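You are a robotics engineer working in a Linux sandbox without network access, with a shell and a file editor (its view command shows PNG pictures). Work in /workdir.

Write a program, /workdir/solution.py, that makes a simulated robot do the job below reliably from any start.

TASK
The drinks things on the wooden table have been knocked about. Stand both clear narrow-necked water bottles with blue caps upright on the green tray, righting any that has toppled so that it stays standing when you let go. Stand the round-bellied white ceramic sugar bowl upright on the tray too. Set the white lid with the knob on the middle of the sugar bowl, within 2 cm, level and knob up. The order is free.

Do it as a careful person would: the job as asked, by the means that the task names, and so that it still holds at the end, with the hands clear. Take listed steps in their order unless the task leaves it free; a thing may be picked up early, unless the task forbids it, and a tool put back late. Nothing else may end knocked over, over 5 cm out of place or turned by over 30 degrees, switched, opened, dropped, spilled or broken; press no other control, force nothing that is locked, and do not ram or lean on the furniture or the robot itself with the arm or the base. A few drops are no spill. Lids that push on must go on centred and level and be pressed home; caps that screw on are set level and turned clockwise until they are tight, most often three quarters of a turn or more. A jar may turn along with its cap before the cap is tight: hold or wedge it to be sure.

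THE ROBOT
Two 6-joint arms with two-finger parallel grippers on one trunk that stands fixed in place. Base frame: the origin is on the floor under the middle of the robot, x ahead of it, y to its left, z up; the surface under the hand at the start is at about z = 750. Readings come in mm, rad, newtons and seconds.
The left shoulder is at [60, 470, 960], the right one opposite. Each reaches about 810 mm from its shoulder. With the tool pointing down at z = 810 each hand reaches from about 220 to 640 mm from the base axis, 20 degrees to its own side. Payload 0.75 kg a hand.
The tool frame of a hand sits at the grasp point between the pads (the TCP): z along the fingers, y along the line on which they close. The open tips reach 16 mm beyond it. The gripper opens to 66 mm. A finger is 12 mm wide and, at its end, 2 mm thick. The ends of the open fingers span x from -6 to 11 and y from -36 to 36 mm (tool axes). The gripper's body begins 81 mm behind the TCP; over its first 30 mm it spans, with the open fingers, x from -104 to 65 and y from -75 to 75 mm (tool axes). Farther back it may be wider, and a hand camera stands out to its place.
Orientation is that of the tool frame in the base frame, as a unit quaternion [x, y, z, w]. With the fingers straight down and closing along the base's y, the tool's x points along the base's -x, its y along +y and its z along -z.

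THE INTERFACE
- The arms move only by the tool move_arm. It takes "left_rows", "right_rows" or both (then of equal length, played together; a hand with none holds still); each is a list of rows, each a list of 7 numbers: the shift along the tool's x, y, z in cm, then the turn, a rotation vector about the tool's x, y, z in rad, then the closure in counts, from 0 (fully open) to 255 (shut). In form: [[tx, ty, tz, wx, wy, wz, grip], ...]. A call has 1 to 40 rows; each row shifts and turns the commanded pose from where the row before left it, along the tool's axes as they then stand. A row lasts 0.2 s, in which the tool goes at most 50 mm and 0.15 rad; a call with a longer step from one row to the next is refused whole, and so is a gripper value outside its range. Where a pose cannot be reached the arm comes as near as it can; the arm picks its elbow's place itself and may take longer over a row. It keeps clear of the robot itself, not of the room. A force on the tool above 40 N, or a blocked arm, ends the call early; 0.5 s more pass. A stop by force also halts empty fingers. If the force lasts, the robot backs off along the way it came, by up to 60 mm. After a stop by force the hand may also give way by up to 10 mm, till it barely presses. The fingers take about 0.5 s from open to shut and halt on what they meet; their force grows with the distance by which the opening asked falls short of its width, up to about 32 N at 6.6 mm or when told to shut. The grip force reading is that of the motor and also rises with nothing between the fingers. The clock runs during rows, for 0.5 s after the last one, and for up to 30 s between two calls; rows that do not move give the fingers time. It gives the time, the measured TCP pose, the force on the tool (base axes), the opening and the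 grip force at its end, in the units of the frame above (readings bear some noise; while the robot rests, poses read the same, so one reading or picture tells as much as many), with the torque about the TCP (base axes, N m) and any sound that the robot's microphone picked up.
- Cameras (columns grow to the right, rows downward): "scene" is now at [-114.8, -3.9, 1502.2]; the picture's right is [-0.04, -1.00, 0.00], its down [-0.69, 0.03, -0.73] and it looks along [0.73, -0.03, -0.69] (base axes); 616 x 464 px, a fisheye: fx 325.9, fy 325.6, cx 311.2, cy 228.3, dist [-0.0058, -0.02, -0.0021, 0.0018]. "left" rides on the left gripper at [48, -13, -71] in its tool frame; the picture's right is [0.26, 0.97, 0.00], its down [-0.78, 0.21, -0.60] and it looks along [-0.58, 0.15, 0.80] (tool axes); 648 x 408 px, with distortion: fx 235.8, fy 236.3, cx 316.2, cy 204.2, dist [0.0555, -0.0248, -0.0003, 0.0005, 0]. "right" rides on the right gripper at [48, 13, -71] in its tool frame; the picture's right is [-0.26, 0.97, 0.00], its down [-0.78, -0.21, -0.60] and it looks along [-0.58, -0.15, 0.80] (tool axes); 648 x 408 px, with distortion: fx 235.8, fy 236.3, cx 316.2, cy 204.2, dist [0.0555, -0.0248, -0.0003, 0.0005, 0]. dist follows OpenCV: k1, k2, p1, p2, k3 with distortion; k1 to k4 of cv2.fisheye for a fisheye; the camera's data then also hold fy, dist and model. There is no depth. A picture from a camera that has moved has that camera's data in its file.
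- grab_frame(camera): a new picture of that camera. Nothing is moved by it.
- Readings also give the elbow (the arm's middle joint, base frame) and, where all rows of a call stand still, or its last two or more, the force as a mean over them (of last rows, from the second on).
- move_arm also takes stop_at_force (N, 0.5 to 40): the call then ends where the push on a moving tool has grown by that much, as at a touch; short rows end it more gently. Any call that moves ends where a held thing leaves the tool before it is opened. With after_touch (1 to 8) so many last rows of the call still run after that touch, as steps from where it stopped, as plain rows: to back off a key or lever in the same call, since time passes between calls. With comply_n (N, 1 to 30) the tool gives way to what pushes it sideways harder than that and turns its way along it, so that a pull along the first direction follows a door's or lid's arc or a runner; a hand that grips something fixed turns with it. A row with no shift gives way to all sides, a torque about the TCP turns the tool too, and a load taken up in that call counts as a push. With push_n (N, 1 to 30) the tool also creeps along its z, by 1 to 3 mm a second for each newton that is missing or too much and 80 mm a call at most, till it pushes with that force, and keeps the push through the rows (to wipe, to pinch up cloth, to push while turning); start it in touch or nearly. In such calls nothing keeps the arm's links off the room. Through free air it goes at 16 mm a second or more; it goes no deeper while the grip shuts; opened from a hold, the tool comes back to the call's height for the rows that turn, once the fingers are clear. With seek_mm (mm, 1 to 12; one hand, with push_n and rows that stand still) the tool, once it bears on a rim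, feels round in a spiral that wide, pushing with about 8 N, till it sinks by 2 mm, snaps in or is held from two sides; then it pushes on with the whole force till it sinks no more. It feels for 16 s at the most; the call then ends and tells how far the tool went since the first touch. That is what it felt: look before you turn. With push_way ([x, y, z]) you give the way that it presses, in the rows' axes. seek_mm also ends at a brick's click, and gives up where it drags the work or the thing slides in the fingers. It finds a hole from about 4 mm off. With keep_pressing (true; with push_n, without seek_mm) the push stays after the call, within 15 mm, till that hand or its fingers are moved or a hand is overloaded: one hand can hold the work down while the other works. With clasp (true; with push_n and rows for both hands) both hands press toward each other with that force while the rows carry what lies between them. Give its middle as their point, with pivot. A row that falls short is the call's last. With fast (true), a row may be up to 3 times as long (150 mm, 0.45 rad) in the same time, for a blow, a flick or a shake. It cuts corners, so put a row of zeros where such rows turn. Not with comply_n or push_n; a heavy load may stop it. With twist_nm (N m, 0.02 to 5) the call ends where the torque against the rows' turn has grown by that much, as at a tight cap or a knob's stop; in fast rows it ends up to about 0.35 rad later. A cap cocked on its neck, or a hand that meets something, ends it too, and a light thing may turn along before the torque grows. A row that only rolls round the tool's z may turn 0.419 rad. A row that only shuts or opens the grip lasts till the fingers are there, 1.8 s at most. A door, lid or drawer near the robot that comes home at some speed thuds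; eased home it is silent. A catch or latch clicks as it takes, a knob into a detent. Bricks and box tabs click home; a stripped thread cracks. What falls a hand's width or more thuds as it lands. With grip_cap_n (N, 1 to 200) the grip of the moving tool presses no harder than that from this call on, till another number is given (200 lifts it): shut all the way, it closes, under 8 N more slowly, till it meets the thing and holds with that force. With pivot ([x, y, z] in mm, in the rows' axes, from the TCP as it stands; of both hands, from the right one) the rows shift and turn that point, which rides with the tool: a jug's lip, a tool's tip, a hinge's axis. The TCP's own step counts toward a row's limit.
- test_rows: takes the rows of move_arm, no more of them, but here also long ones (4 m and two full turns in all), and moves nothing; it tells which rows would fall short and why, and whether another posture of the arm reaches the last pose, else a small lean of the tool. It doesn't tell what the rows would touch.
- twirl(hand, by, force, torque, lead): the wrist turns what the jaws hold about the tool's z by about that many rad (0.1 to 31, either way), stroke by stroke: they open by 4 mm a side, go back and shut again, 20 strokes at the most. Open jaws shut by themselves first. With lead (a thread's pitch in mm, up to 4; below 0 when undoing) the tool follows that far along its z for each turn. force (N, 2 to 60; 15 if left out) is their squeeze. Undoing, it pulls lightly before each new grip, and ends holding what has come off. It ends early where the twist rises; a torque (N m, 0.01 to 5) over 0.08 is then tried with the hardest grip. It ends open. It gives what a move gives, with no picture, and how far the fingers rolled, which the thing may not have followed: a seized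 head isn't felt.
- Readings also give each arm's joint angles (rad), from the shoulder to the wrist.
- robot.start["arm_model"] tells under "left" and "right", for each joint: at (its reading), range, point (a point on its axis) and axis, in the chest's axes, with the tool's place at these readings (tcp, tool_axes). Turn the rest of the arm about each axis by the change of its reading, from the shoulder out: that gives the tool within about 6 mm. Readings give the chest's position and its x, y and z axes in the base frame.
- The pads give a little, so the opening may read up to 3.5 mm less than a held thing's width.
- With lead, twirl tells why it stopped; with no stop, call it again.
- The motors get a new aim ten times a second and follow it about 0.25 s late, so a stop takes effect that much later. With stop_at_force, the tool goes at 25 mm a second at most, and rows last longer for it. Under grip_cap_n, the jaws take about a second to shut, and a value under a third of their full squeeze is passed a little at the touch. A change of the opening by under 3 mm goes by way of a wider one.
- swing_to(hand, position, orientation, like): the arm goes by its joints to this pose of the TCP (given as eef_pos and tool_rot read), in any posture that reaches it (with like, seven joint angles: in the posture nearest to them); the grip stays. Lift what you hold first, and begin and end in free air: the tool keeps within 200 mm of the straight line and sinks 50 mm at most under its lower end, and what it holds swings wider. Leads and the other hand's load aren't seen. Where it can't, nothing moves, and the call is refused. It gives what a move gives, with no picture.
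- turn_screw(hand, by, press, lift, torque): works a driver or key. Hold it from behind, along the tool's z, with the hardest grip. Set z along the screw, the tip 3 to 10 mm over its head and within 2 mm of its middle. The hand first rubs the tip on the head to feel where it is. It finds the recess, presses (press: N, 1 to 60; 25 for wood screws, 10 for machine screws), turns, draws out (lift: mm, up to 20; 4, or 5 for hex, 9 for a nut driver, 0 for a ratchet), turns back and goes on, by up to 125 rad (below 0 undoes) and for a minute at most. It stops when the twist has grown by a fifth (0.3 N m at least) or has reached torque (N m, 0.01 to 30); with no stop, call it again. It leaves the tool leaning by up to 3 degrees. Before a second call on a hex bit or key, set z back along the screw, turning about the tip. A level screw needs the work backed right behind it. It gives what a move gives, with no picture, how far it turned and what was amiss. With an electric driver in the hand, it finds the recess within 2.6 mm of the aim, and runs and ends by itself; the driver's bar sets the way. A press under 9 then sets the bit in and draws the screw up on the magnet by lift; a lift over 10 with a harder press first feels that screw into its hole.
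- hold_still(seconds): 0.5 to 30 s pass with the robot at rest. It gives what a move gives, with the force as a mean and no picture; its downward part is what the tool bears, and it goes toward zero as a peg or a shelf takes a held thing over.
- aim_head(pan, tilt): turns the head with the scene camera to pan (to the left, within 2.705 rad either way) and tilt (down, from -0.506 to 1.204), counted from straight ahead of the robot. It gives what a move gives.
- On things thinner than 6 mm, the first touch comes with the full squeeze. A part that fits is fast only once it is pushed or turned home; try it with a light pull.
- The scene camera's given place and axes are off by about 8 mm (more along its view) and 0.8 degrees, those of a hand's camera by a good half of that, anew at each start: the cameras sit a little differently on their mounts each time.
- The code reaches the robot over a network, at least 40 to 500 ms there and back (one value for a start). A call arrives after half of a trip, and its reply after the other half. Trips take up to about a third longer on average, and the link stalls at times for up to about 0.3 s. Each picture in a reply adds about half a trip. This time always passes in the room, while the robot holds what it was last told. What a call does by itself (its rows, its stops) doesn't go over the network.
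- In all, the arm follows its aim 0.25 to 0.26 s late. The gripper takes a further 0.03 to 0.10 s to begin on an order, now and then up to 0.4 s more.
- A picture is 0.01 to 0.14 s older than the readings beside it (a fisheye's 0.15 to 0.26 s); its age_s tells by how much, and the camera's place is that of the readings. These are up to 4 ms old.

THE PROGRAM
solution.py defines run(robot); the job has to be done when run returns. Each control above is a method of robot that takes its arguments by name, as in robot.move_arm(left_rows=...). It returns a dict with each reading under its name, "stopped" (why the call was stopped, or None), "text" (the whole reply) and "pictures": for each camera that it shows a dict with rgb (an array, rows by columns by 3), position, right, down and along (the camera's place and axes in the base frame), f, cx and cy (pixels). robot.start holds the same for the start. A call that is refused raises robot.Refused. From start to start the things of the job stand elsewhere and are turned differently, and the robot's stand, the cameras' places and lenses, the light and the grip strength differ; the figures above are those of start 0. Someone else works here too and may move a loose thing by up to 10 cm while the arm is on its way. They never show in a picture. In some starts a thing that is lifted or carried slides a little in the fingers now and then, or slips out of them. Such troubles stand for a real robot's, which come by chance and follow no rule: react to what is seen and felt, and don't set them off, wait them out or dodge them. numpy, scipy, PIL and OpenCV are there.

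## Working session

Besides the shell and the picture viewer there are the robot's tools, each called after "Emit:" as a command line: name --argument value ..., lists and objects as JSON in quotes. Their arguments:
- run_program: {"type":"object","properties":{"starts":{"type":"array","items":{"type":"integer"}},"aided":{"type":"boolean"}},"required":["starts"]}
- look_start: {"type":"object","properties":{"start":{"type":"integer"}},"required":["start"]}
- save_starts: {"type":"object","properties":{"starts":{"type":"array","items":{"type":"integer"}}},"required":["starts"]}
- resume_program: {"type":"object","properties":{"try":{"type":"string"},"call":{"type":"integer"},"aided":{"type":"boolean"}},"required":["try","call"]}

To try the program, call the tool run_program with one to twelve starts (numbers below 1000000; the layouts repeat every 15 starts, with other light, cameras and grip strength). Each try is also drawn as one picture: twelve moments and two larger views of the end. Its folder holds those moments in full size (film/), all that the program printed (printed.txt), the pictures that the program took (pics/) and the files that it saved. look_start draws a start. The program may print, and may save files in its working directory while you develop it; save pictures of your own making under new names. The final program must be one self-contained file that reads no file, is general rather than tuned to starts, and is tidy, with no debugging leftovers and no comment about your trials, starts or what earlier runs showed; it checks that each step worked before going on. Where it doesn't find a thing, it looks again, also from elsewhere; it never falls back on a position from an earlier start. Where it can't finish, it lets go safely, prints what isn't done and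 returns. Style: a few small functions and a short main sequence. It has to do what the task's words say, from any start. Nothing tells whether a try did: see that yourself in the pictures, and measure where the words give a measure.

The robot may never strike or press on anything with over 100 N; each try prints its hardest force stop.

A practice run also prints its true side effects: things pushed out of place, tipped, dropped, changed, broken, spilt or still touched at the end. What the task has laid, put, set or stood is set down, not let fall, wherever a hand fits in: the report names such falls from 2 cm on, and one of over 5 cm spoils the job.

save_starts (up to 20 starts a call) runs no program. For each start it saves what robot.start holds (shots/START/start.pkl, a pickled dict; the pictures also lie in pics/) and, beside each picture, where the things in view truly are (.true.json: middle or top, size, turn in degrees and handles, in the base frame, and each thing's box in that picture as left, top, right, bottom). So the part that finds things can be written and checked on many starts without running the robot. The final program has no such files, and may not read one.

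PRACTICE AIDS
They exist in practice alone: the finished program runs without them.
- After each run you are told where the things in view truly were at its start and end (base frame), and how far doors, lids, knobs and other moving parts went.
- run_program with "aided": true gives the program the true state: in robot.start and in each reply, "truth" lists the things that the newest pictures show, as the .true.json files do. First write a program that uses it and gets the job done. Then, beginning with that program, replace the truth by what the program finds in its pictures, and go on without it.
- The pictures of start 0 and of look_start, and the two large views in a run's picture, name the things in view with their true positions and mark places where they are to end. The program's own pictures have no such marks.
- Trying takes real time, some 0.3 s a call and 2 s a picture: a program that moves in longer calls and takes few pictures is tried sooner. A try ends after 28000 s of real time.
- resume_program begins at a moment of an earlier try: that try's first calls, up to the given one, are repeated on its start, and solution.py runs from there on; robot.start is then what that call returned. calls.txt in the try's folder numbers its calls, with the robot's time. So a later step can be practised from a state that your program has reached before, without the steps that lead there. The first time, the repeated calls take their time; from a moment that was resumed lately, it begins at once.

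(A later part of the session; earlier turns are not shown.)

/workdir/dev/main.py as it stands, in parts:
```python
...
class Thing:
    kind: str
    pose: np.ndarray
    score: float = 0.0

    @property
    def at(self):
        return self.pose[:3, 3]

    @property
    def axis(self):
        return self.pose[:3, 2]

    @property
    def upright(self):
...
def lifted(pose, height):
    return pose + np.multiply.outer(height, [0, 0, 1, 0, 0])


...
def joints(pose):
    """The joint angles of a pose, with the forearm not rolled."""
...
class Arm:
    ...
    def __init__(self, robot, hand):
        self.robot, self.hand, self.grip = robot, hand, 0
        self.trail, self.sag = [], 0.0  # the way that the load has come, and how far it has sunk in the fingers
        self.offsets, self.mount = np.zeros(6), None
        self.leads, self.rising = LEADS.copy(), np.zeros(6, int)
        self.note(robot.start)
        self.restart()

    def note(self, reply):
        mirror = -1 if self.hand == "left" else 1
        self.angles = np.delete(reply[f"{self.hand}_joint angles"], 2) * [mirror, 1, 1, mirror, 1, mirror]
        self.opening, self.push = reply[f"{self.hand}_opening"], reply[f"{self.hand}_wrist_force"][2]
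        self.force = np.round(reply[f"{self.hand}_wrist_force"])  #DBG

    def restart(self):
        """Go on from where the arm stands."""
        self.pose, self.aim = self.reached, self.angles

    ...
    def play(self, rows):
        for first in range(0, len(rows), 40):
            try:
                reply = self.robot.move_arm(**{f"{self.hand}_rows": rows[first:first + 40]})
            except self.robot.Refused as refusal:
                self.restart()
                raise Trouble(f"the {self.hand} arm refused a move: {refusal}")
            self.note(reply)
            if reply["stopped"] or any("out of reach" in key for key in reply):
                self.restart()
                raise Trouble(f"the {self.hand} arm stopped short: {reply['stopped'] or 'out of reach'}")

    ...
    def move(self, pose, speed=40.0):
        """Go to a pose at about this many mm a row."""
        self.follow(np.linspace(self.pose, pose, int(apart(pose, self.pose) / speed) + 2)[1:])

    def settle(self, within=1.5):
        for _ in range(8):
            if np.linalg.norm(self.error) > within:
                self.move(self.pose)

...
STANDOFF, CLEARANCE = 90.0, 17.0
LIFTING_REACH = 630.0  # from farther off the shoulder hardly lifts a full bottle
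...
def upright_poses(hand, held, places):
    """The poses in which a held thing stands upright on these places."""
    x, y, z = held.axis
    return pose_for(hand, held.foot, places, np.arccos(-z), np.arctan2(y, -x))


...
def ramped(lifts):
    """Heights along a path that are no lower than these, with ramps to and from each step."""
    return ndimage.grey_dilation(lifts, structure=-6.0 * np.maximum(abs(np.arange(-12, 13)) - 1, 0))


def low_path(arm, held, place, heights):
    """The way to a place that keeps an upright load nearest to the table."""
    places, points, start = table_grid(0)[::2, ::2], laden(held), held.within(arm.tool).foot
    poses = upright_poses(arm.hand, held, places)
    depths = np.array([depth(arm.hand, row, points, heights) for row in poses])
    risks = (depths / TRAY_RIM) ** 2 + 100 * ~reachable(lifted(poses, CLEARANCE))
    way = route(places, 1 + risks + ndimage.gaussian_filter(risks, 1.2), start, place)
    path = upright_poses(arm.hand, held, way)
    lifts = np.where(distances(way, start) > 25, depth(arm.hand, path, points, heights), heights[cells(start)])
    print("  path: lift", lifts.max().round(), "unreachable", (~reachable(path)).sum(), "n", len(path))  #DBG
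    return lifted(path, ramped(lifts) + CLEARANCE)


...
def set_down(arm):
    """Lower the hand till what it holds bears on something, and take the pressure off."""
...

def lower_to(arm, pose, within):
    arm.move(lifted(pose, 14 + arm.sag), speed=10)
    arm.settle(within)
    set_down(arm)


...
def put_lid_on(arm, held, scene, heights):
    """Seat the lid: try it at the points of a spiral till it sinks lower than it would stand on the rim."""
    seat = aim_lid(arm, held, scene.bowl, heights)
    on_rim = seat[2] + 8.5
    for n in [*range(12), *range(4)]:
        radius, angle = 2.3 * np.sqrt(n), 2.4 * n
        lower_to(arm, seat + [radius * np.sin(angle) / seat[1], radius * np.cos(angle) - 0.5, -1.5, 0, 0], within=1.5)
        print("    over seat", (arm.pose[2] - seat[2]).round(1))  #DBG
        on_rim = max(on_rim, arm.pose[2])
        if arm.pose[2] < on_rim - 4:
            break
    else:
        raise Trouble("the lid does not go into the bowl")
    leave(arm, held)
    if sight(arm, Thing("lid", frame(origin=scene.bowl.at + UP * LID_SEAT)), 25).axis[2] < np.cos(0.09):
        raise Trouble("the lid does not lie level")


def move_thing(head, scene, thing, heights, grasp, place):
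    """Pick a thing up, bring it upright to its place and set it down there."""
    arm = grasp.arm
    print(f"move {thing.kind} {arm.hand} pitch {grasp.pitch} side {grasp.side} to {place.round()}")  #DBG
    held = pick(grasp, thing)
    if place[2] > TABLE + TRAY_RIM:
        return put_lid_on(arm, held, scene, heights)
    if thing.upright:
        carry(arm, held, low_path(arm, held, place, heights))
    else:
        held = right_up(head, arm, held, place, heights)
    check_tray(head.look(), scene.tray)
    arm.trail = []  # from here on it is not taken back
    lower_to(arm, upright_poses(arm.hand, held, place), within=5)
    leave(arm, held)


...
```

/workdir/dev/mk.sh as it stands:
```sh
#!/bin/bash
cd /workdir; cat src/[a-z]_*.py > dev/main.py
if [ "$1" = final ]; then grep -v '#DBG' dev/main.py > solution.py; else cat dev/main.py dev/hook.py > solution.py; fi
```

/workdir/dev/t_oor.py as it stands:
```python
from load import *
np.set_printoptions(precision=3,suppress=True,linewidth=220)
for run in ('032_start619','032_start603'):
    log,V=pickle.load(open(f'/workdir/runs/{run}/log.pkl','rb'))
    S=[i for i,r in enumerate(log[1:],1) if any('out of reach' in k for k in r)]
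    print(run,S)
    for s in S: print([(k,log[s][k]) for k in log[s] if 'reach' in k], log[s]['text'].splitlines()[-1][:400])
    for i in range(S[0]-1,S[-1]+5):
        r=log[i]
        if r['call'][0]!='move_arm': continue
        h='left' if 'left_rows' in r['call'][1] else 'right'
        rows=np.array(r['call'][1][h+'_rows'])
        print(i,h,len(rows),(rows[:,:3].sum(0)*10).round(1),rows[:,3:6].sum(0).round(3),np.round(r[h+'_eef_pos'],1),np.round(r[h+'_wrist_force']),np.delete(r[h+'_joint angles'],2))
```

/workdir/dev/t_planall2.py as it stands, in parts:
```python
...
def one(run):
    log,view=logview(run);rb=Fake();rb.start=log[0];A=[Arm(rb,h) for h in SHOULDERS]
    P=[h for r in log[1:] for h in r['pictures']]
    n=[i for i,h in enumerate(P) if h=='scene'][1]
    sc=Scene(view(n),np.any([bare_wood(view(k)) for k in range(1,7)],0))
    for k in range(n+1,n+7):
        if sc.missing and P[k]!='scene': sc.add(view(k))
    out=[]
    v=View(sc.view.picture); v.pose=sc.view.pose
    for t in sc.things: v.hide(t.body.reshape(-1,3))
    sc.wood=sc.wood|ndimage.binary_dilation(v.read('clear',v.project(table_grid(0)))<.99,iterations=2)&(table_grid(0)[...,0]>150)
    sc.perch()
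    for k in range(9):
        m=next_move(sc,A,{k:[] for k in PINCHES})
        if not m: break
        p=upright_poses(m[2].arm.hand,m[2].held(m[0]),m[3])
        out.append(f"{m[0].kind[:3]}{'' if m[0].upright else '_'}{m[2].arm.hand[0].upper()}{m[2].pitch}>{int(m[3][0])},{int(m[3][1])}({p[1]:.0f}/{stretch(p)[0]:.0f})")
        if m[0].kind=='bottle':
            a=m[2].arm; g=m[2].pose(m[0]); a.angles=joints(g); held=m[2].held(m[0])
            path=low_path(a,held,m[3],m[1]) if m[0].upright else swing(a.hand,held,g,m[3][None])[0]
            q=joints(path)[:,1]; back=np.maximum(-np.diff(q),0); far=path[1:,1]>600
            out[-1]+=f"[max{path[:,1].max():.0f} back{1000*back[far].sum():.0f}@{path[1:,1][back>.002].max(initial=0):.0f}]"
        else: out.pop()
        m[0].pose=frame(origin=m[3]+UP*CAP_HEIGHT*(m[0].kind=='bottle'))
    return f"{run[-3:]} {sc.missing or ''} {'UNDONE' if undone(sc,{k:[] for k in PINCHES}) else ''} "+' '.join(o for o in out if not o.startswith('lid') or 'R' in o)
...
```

```bash
cd /workdir; python - <<'E'
import sys; sys.path.insert(0,'dev'); from sub import *
cut('e_arm.py',"    def restart(self)","    @property\n    def holding",'''    def restart(self, relaxed):
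        """Go on from where the arm stands; its joints keep their leads unless a stop has relaxed them."""
        self.pose, self.aim = self.reached, self.angles + (0 if relaxed else self.leads[self.rising, range(6)])

''')
sub('e_arm.py',"""        self.note(robot.start)
        self.restart()""","""        self.note(robot.start)
        self.restart(relaxed=True)""")
sub('e_arm.py',"""as refusal:
                self.restart()""","""as refusal:
                self.restart(relaxed=False)""")
sub('e_arm.py',"""for key in reply):
                self.restart()""","""for key in reply):
                self.restart(relaxed=reply["stopped"])""")
sub('h_plan.py',"""def low_path(arm""",'''def eased(path):
    """The path, made higher far out, so that from there on the shoulder has only to sink."""
    shoulder, far = joints(path)[:, 1], path[:, 1] > LIFTING_REACH - 30
    to_lift = shoulder - np.minimum.accumulate(shoulder[::-1])[::-1]
    return lifted(path, ramped(np.minimum(to_lift * path[:, 1], 25) * (far & far[-1])))


def low_path(arm''')
sub('h_plan.py',"    return lifted(path, ramped(lifts) + CLEARANCE)","    return eased(lifted(path, ramped(lifts) + CLEARANCE))")
sub('i_handle.py',"""def lower_to(arm, pose, within):
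    arm.move(lifted(pose, 14 + arm.sag), speed=10)
    arm.settle(within)
    set_down(arm)
""","""def hover(arm, pose, within):
    arm.move(lifted(pose, 14 + arm.sag), speed=10)
    arm.settle(within)
""")
sub('i_handle.py',"""        lower_to(arm, seat + [radius * np.sin(angle) / seat[1], radius * np.cos(angle) - 0.5, -1.5, 0, 0], within=1.5)
""","""        hover(arm, seat + [radius * np.sin(angle) / seat[1], radius * np.cos(angle) - 0.5, -1.5, 0, 0], within=1.5)
        set_down(arm)
""")
sub('i_handle.py',"""    lower_to(arm, upright_poses(arm.hand, held, place), within=5)
""","""    with suppress(Trouble):  # far out, a load that has sunk can't be lifted again
        hover(arm, upright_poses(arm.hand, held, place), within=5)
    set_down(arm)
""")
E
dev/mk.sh final; cp solution.py dev/main.py; awk 'length>120' solution.py; grep -n "lower_to\|restart" solution.py; cd dev; sed -i 's/back{1000/up{(path[:,2]-path[-1,2]).max():.0f} back{1000/' t_planall2.py; python t_planall2.py | sed 's/bot_R[^ ]* [^ ]* [^ ]*//; s/botR[^ ]* [^ ]* [^ ]*//'; cd ..; dev/mk.sh
```

```text
488:        self.restart(relaxed=True)
495:    def restart(self, relaxed):
524:                self.restart(relaxed=False)
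528:                self.restart(relaxed=reply["stopped"])
400    botL1.3>690,200(685/495)[max685 up18 back0@0]  botL0.8>530,90(606/485)[max606 up6 back0@0]
401    botL1.3>720,280(686/497)[max688 up14 back6@686]  botL0.8>600,140(634/512)[max634 up12 back0@0]
402    botL0.8>580,210(583/463)[max583 up12 back0@0]  botL1.3>740,300(700/511)[max700 up18 back0@480]
403    botL0.8>650,370(600/479)[max600 up18 back0@380]  botL0.8>520,220(525/408)[max525 up12 back0@433]
404    botL1.3>700,280(667/478)[max671 up12 back9@670]  botL0.8>560,140(600/480)[max600 up6 back0@0]
405    botL1.3>750,340(701/512)[max701 up18 back0@407]  botL0.8>640,200(641/519)[max641 up12 back0@0]
406    botL0.8>650,350(603/482)[max603 up18 back0@407]  botL0.8>510,210(521/405)[max521 up6 back0@458]
407    botL1.3>700,290(664/475)[max668 up18 back7@666]  botL0.8>600,140(634/512)[max634 up18 back0@0]
408    botL1.3>680,230(664/475)[max683 up14 back38@682]  botL1.3>630,100(679/490)[max679 up18 back0@0]
409    botL0.8>630,390(577/457)[max577 up18 back0@378]  botL0.8>500,250(493/379)[max493 up6 back0@446]
410    botL0.8>660,300(625/503)[max625 up18 back4@0]  botL0.8>600,180(614/493)[max614 up18 back0@0]
411    botL1.3>660,190(661/472)[max669 up9 back14@668]  botL0.8>550,60(640/518)[max640 up18 back0@0]
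412    botL1.3>730,330(684/495)[max684 up18 back0@414]  botL0.8>600,190(610/488)[max610 up12 back0@473]
413    botL1.3>710,260(682/493)[max687 up11 back10@686]  botL0.8>590,120(636/514)[max636 up6 back0@0]
414   botL0.8>670,290(637/515)[max639 up18 back9@636]  botL0.8>580,140(617/496)[max617 up18 back0@0]
507    botL0.8>580,210(583/463)[max583 up12 back0@404]  botL1.3>740,310(698/509)[max698 up6 back0@466]
```

```bash
cd /workdir; python - <<'E'
import sys; sys.path.insert(0,'dev'); from sub import *
sub('h_plan.py',"ramped(np.minimum(to_lift * path[:, 1], 25) * (far & far[-1])))","np.minimum(to_lift * path[:, 1], 25) * (far & far[-1]))")
E
dev/mk.sh final; cp solution.py dev/main.py; cd dev; python t_planall2.py | sed 's/bot_R[^ ]* [^ ]* [^ ]*//; s/botR[^ ]* [^ ]* [^ ]*//' | grep -v "back0.*back0"; cd ..; dev/mk.sh
```

```text
407    botL1.3>700,290(664/475)[max668 up18 back1@0]  botL0.8>600,140(634/512)[max634 up18 back0@0]
408    botL1.3>680,230(664/475)[max683 up25 back22@682]  botL1.3>630,100(679/490)[max679 up18 back0@0]
410    botL0.8>660,300(625/503)[max625 up18 back2@0]  botL0.8>600,180(614/493)[max614 up18 back0@0]
411    botL1.3>660,190(661/472)[max669 up18 back1@0]  botL0.8>550,60(640/518)[max640 up18 back0@0]
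414   botL0.8>670,290(637/515)[max639 up18 back7@543]  botL0.8>580,140(617/496)[max617 up18 back0@0]
```

Emit:
run_program --starts '[603,617,619]'

```text
start 603: the program ran to its end; ended at 720 s after 363 calls; force stops 0; side effects: none; picture: runs/033_start603/film.png
truly, at the start (base frame, mm): water bottle middle [340.0, -100.0, 782.0], turned 1.0 degrees; canteen tray top [679.0, 165.0, 754.0], turned 14.0 degrees; water bottle middle [241.0, -334.0, 856.0], turned -161.0 degrees; sugar bowl middle [280.0, 215.0, 782.0], turned 166.0 degrees; sugar bowl lid middle [351.0, 48.0, 768.0], turned -90.0 degrees; lid middle [241.0, -334.0, 960.0], turned -161.0 degrees; lid middle [343.0, -203.0, 782.0], turned 1.0 degrees; paper cup middle [270.0, 490.0, 805.0], turned -110.0 degrees; cup lid middle [478.0, -240.0, 765.0], turned -68.0 degrees; cup lid middle [478.0, -240.0, 759.0], turned 75.0 degrees; cup lid middle [481.0, -302.0, 782.0], turned -161.0 degrees; near box clip middle [624.0, 552.0, 911.0], turned to -0.0 degrees (shut 0.0, open 100.0); cup lid middle [478.0, -335.0, 759.0], turned 123.0 degrees; cup lid middle [567.0, -266.0, 771.0], turned -166.0 degrees; small basket lid middle [500.0, 696.0, 1036.0], turned -88.0 degrees; cup lid middle [609.0, -183.0, 765.0], turned -143.0 degrees
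truly, at the end (base frame, mm): water bottle middle [659.0, 115.0, 860.0], turned 104.0 degrees; canteen tray top [679.0, 165.0, 754.0], turned 14.0 degrees; water bottle middle [710.0, 243.0, 860.0], turned -96.0 degrees; sugar bowl middle [541.0, 206.0, 786.0], turned -175.0 degrees; sugar bowl lid middle [541.0, 205.0, 830.0], turned -67.0 degrees; small basket lid middle [500.0, 696.0, 1036.0], turned -88.0 degrees; small lidded basket middle [500.0, 696.0, 992.0], turned -88.0 degrees; paper cup middle [270.0, 490.0, 805.0], turned -110.0 degrees; medium basket lid middle [500.0, 688.0, 948.0], turned -94.0 degrees; medium lidded basket middle [500.0, 688.0, 898.0], turned -94.0 degrees; paper cup middle [250.0, 650.0, 805.0], turned -90.0 degrees; near box clip middle [624.0, 552.0, 911.0], turned to -0.0 degrees (shut 0.0, open 100.0); large basket lid middle [500.0, 680.0, 849.0], turned -87.0 degrees; cup lid middle [478.0, -535.0, 765.0], turned -110.0 degrees; cup lid middle [478.0, -535.0, 759.0], turned -83.0 degrees; cup lid middle [560.0, -560.0, 801.0], turned -154.0 degrees
truly, parts that move: near box clip turns from 0 (shut) to 100 (open) degrees: -0 at the start, -0 to -0 on the way, -0 at the end
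moves|['bowll', 'lidl', 'bottr', 'bottl', 'bottr', 'bottl']

start 617: the program ran to its end; ended at 715 s after 404 calls; force stops 0; side effects: none; picture: runs/033_start617/film.png
truly, at the start (base frame, mm): water bottle middle [340.0, -100.0, 782.0], turned 1.0 degrees; canteen tray top [656.0, 150.0, 754.0], turned 97.0 degrees; water bottle middle [284.0, -326.0, 856.0], turned 179.0 degrees; sugar bowl middle [353.0, 312.0, 782.0], turned 93.0 degrees; sugar bowl lid middle [351.0, 48.0, 768.0], turned -90.0 degrees; lid middle [343.0, -203.0, 782.0], turned 1.0 degrees; lid middle [284.0, -326.0, 960.0], turned 179.0 degrees; near box clip middle [624.0, 552.0, 911.0], turned to -0.0 degrees (shut 0.0, open 100.0); paper cup middle [270.0, 490.0, 805.0], turned -110.0 degrees; cup lid middle [478.0, -240.0, 765.0], turned -68.0 degrees; cup lid middle [478.0, -240.0, 759.0], turned 75.0 degrees; small basket lid middle [500.0, 696.0, 1036.0], turned -88.0 degrees; small lidded basket middle [500.0, 696.0, 992.0], turned -88.0 degrees; medium basket lid middle [500.0, 688.0, 948.0], turned -94.0 degrees; cup lid middle [481.0, -302.0, 782.0], turned -161.0 degrees; cup lid middle [609.0, -183.0, 765.0], turned -143.0 degrees
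truly, at the end (base frame, mm): water bottle middle [715.0, 283.0, 860.0], turned 107.0 degrees; canteen tray top [656.0, 150.0, 754.0], turned 97.0 degrees; water bottle middle [617.0, 137.0, 860.0], turned -121.0 degrees; sugar bowl middle [582.0, 264.0, 786.0], turned 97.0 degrees; sugar bowl lid middle [583.0, 263.0, 830.0], turned -58.0 degrees; small basket lid middle [500.0, 696.0, 1036.0], turned -88.0 degrees; paper cup middle [270.0, 490.0, 805.0], turned -110.0 degrees; small lidded basket middle [500.0, 696.0, 992.0], turned -88.0 degrees; medium basket lid middle [500.0, 688.0, 948.0], turned -94.0 degrees; paper cup middle [250.0, 650.0, 805.0], turned -90.0 degrees; medium lidded basket middle [500.0, 688.0, 898.0], turned -94.0 degrees; near box clip middle [624.0, 552.0, 911.0], turned to -0.0 degrees (shut 0.0, open 100.0); large basket lid middle [500.0, 680.0, 849.0], turned -87.0 degrees; cup lid middle [478.0, -535.0, 765.0], turned -110.0 degrees; cup lid middle [478.0, -535.0, 759.0], turned -83.0 degrees; cup lid middle [481.0, -302.0, 782.0], turned -161.0 degrees
truly, parts that move: near box clip turns from 0 (shut) to 100 (open) degrees: -0 at the start, -0 to -0 on the way, -0 at the end
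moves|['bowll', 'lidl', 'bottr', 'bottl', 'bottr', 'bottl']|STOP left [  -1.   377.1 1109.9    1.3    0. ] 279.0 t: out of reach

start 619: the program ran to its end; ended at 681 s after 356 calls; force stops 0; side effects: none; picture: runs/033_start619/film.png
truly, at the start (base frame, mm): water bottle middle [340.0, 0.0, 782.0], turned 1.0 degrees; canteen tray top [576.0, 266.0, 754.0], turned -88.0 degrees; water bottle middle [235.0, -287.0, 856.0], turned 144.0 degrees; sugar bowl middle [316.0, 372.0, 782.0], turned -84.0 degrees; sugar bowl lid middle [351.0, 148.0, 768.0], turned -90.0 degrees; lid middle [235.0, -287.0, 960.0], turned 144.0 degrees; cup lid middle [507.0, -528.0, 782.0], turned -75.0 degrees; cup lid middle [478.0, -435.0, 765.0], turned -110.0 degrees; cup lid middle [560.0, -460.0, 801.0], turned -154.0 degrees; cup lid middle [478.0, -435.0, 759.0], turned -83.0 degrees; cup lid middle [478.0, -551.0, 759.0], turned -41.0 degrees; cup lid middle [558.0, -406.0, 783.0], turned 76.0 degrees; cup lid middle [565.0, -511.0, 765.0], turned 61.0 degrees; paper cup middle [270.0, 590.0, 805.0], turned -110.0 degrees; cup lid middle [577.0, -612.0, 790.0], turned -171.0 degrees; cup lid middle [556.0, -606.0, 759.0], turned 27.0 degrees
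truly, at the end (base frame, mm): water bottle middle [511.0, 272.0, 860.0], turned 97.0 degrees; canteen tray top [576.0, 266.0, 754.0], turned -88.0 degrees; water bottle middle [646.0, 394.0, 860.0], turned -138.0 degrees; sugar bowl middle [505.0, 390.0, 786.0], turned -76.0 degrees; sugar bowl lid middle [505.0, 390.0, 830.0], turned -53.0 degrees; lid middle [511.0, 272.0, 964.0], turned 97.0 degrees; paper cup middle [270.0, 590.0, 805.0], turned -110.0 degrees; lid middle [646.0, 394.0, 964.0], turned -138.0 degrees; small basket lid middle [500.0, 796.0, 1036.0], turned -88.0 degrees; small lidded basket middle [500.0, 796.0, 992.0], turned -88.0 degrees; cup lid middle [478.0, -435.0, 765.0], turned -110.0 degrees; medium basket lid middle [500.0, 788.0, 948.0], turned -94.0 degrees; cup lid middle [507.0, -528.0, 782.0], turned -75.0 degrees; cup lid middle [478.0, -435.0, 759.0], turned -83.0 degrees; cup lid middle [478.0, -551.0, 759.0], turned -41.0 degrees; cup lid middle [560.0, -460.0, 801.0], turned -154.0 degrees
truly, parts that move: near box clip turns from 0 (shut) to 100 (open) degrees: -0 at the start, -0 to -0 on the way, -0 at the end
moves|['bowll', 'lidl', 'bottr', 'bottl', 'bottr', 'bottl']|Trying again: the right arm stopped short: out of reach
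```

```bash
cd /workdir; grep -n -B22 -A6 "^Trying" runs/033_start619/out.txt | cut -c1-150; cd dev; sed -i "s/for run in .*/for run in sys.argv[1:]:/; s/S\[0\]-1,S\[-1\]+5/S[0]-9,S[-1]+14/" t_oor.py; python t_oor.py 033_start619
```

```text
90-    down [ 0.9  1.6  1.   1.6  4.8  8.3 12.6] [ 1.   3.4 12.6]
91-    released [0.9 0.7 0.8]
92-survey tray[568, 268, 750]0.72 bowl[502, 392, 750]1.09 lid[502, 392, 808]inf bottle[640, 396, 959]0.87 bottle[341, -103, 782]0.82
93-move bottle right pitch 0.5 side 0 to [290. 100. 750.]
94-  see bottle [-1.4  1.3 -0.5] 0.96 [  1.7 -57.   -0.1] err [0.9 0.7 0.3]
95-  see bottle [-0.9 -0.2  0.1] 0.98 [  2.1 -57.   -0.1] err [-0.1  0.6 -0.6]
96-  see bottle [-0.   0.5  0.1] 0.97 [  2.2 -57.    0. ] err [-0.1  0.8  1. ]
97-  gripped 29.9 err [-1.1 -1.1 -0.1]
98-    carry 29.9 [-0.1 -1.6 -2.3] F [  5.   4. -11.] D 364.0 sag 0
99-    carry 29.6 [-0.1 -2.6 -2.4] F [-8. -9.  5.] D 373.0 sag 0
100-    carry 29.6 [ 1.3 -2.1 -1.7] F [-10. -11.   2.] D 387.0 sag 0
101-    carry 29.6 [ 1.  -0.3 -1.3] F [-10. -11.   1.] D 404.0 sag 0
102-    carry 29.6 [ 1.5 -1.2 -0.9] F [ -8. -12.   2.] D 423.0 sag 0
103-    carry 29.6 [ 1.9 -0.9 -2.6] F [-12. -13.  -0.] D 442.0 sag 0
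104-    carry 29.6 [-0.4  0.1 -1. ] F [-10. -12.   0.] D 458.0 sag 0
105-    carry 29.6 [ 0.6 -0.7 -3.8] F [ 2. -2. -8.] D 467.0 sag 0
106-    carry 29.6 [-1.2 -1.3 -6.1] F [ 9. 19. -6.] D 467.0 sag 0
107-    carry 29.6 [ 1.2 -0.4 -6.8] F [12. 19. -7.] D 457.0 sag 0
108-    carry 29.6 [ 1.4 -0.2 -1.7] F [ 10.  19. -10.] D 436.0 sag 0
109-  pivot -7 66.0 29.0
110-  pivot 1 63.0 60.0
111-  tray [ 0.1 -3.8  0. ] 0.63 0.6252636997308721
112:Trying again: the right arm stopped short: out of reach
113-    down [ 2.  -1.  -1.5  1.7  5.3  9.7] [0.7 2.6 9.7]
114-    released [-0.3  0.2 -0.8]
115-survey tray[568, 268, 750]0.70 bowl[502, 393, 750]1.07 lid[502, 393, 808]inf bottle[290, 96, 959]0.91 bottle[641, 396, 959]0.87
116-move bottle left pitch 0.8 side 0 to [500. 260. 754.]
117-  see bottle [-2.6  2.8 -1.4] 0.97 [ 0.6 -0.6 57. ] err [-0.2 -0.8 -0.9]
118-  see bottle [ 0.4 -0.1  0.3] 0.97 [ 0.8 -0.5 57. ] err [-0.3  1.1  0.4]
033_start619 [296]
[('right hand out of reach, approached as far as the arm can', "row 1 (row 1: the arm can't take that pose from this posture; short by 5.0 mm and 0.0 rad)")] head pan, tilt: [0.0, 0.949]
291 right 3 [29.6  0.9 16.9] [-0.002  0.05  -0.   ] [298.6  99.8 976.1] [ -4. -16.  -2.] [ 1.176  0.419  1.621 -0.169  0.047  0.119]
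292 right 2 [8.5 3.3 1.4] [-0.005  0.008 -0.002] [297.8  99.8 973.2] [1. 4. 3.] [ 1.178  0.421  1.63  -0.216  0.031  0.171]
293 right 2 [3.5 0.1 2. ] [-0. -0. -0.] [297.5 100.2 970.2] [1. 3. 3.] [ 1.178  0.428  1.63  -0.237  0.024  0.192]
294 right 2 [3.5 0.1 2. ] [-0. -0. -0.] [296.8 100.2 964.3] [-0. -3.  2.] [ 1.178  0.436  1.637 -0.246  0.014  0.202]
295 right 2 [3.5 0.1 2. ] [-0. -0.  0.] [296.8 100.  962.4] [-2. -3.  3.] [ 1.178  0.438  1.637 -0.264  0.014  0.216]
296 right 2 [3.5 0.1 2. ] [-0. -0.  0.] [296.8 100.1 962.4] [-2. -6.  2.] [ 1.178  0.438  1.637 -0.26   0.012  0.213]
297 right 8 [-42.9  -1.  -22.2] [-0.    -0.069 -0.004] [297.4 100.9 974.8] [  2.  -0. -14.] [ 1.178  0.422  1.628 -0.232  0.023  0.178]
298 right 2 [3.5 0.1 0.3] [-0.     0.009 -0.   ] [297.2 100.9 975.4] [  4.   6. -12.] [ 1.178  0.421  1.628 -0.239  0.028  0.188]
299 right 3 [35.   1.1 18. ] [-0.002  0.053 -0.   ] [296.6 101.6 968.1] [-2. -2.  1.] [ 1.18   0.433  1.63  -0.195  0.021  0.147]
300 right 2 [ 3.6 -1.2  2. ] [0.002 0.    0.001] [296.8 101.  963.5] [-0.  3.  3.] [ 1.178  0.44   1.634 -0.195  0.012  0.148]
301 right 2 [3.5 0.1 2. ] [-0. -0.  0.] [297.2 101.6 962.3] [0. 4. 4.] [ 1.178  0.443  1.637 -0.197 -0.002  0.147]
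302 right 2 [3.5 0.1 2. ] [-0. -0.  0.] [297.3 102.4 962.3] [-1.  3.  6.] [ 1.176  0.445  1.639 -0.187 -0.012  0.14 ]
303 right 2 [3.5 0.1 2. ] [-0. -0.  0.] [297.5 102.9 962.3] [-0.  3.  8.] [ 1.176  0.447  1.641 -0.169 -0.026  0.122]
304 right 2 [-9.8  0.4 -2.5] [-0.    -0.017  0.005] [297.6 103.1 962.4] [-3. -9.  1.] [ 1.176  0.447  1.642 -0.159 -0.028  0.115]
305 right 1 [0 0 0] [0 0 0] [297.8 103.2 962.4] [-2. -5.  2.] [ 1.176  0.447  1.641 -0.14  -0.028  0.096]
306 right 3 [0 0 0] [0 0 0] [297.7 103.3 962.4] [-2. -8. -0.] [ 1.176  0.447  1.641 -0.136 -0.028  0.091]
307 right 1 [0 0 0] [0 0 0] [297.8 103.4 962.5] [-2. -8.  0.] [ 1.176  0.449  1.641 -0.134 -0.028  0.091]
308 right 14 [-153.1   -4.2  -84.2] [ 0.003 -0.053  0.   ] [ 295.9   98.6 1114.4] [-1.  0. -9.] [ 1.18   0.274  1.389 -0.023  0.377 -0.021]
309 right 40 [ 166.1 -353.7 -171.6] [0.523 0.582 0.464] [ 409.2 -298.  1132.1] [12.  6.  7.] [ 0.457 -0.253  1.71   0.002  1.108 -0.04 ]
```

```bash
cd /workdir; dev/mk.sh final; diff dev/final_v2.py solution.py; awk 'length>120' solution.py; grep -n "DBG\|open(\|pickle\|truth" solution.py; python -c "import solution" && python -m pyflakes solution.py 2>/dev/null; wc -l solution.py
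```

```text
488c488
<         self.restart()
---
>         self.restart(relaxed=True)
495,497c495,497
<     def restart(self):
<         """Go on from where the arm stands."""
<         self.pose, self.aim = self.reached, self.angles
---
>     def restart(self, relaxed):
>         """Go on from where the arm stands; its joints keep their leads unless a stop has relaxed them."""
>         self.pose, self.aim = self.reached, self.angles + (0 if relaxed else self.leads[self.rising, range(6)])
524c524
<                 self.restart()
---
>                 self.restart(relaxed=False)
528c528
<                 self.restart()
---
>                 self.restart(relaxed=reply["stopped"])
553c553,555
<             return self.follow(path[apart(path, self.pose).argmin():], retries - 1)
---
>             done = apart(path, self.pose).argmin()
>             self.trail += list(path[:done])
>             return self.follow(path[done:], retries - (done == 0))
919c921,922
<     return places[good], (np.minimum(room, 75) - 0.1 * reach - 0.1 * way - 20 * cramped)[good]
---
>     effort = 0.1 * (reach + way) + 0.4 * np.maximum(reach - 500, 0)
>     return places[good], (np.minimum(room, 75) - effort - 20 * cramped)[good]
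925c928,929
<     poses, costs = upright_poses(hand, held, places), np.zeros(len(places))
---
>     poses = upright_poses(hand, held, places)
>     costs = 0.5 * np.maximum(stretch(poses)[0] - STRETCH + 40, 0)
930c934,935
<         costs[good] = np.where(reachable(paths), 3 * depth(hand, paths, laden(held), heights), np.inf).mean(1)
---
>         costs[good] += np.where(reachable(paths), 3 * depth(hand, paths, laden(held), heights), np.inf).mean(1)
>         costs[good] += 0.6 * np.maximum(paths[..., 1].max(1) - LIFTING_REACH, 0)
971a977,983
> def eased(path):
>     """The path, made higher far out, so that from there on the shoulder has only to sink."""
>     shoulder, far = joints(path)[:, 1], path[:, 1] > LIFTING_REACH - 30
>     to_lift = shoulder - np.minimum.accumulate(shoulder[::-1])[::-1]
>     return lifted(path, np.minimum(to_lift * path[:, 1], 25) * (far & far[-1]))
> 
> 
981c993
<     return lifted(path, ramped(lifts) + CLEARANCE)
---
>     return eased(lifted(path, ramped(lifts) + CLEARANCE))
1101c1113
< def lower_to(arm, pose):
---
> def hover(arm, pose, within):
1103,1104c1115
<     arm.settle()
<     set_down(arm)
---
>     arm.settle(within)
1119c1130,1131
<         lower_to(arm, seat + [radius * np.sin(angle) / seat[1], radius * np.cos(angle) - 0.5, -1.5, 0, 0])
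---
>         hover(arm, seat + [radius * np.sin(angle) / seat[1], radius * np.cos(angle) - 0.5, -1.5, 0, 0], within=1.5)
>         set_down(arm)
1141c1153,1156
<     lower_to(arm, upright_poses(arm.hand, held, place))
---
>     arm.trail = []  # from here on it is not taken back
>     with suppress(Trouble):  # far out, a load that has sunk can't be lifted again
>         hover(arm, upright_poses(arm.hand, held, place), within=5)
>     set_down(arm)
1226 solution.py
```

```bash
cd /workdir; cp solution.py dev/final_v3.py; md5sum solution.py
```

```text
72026d45ecbe98521966d9aa993c30eb  solution.py
```

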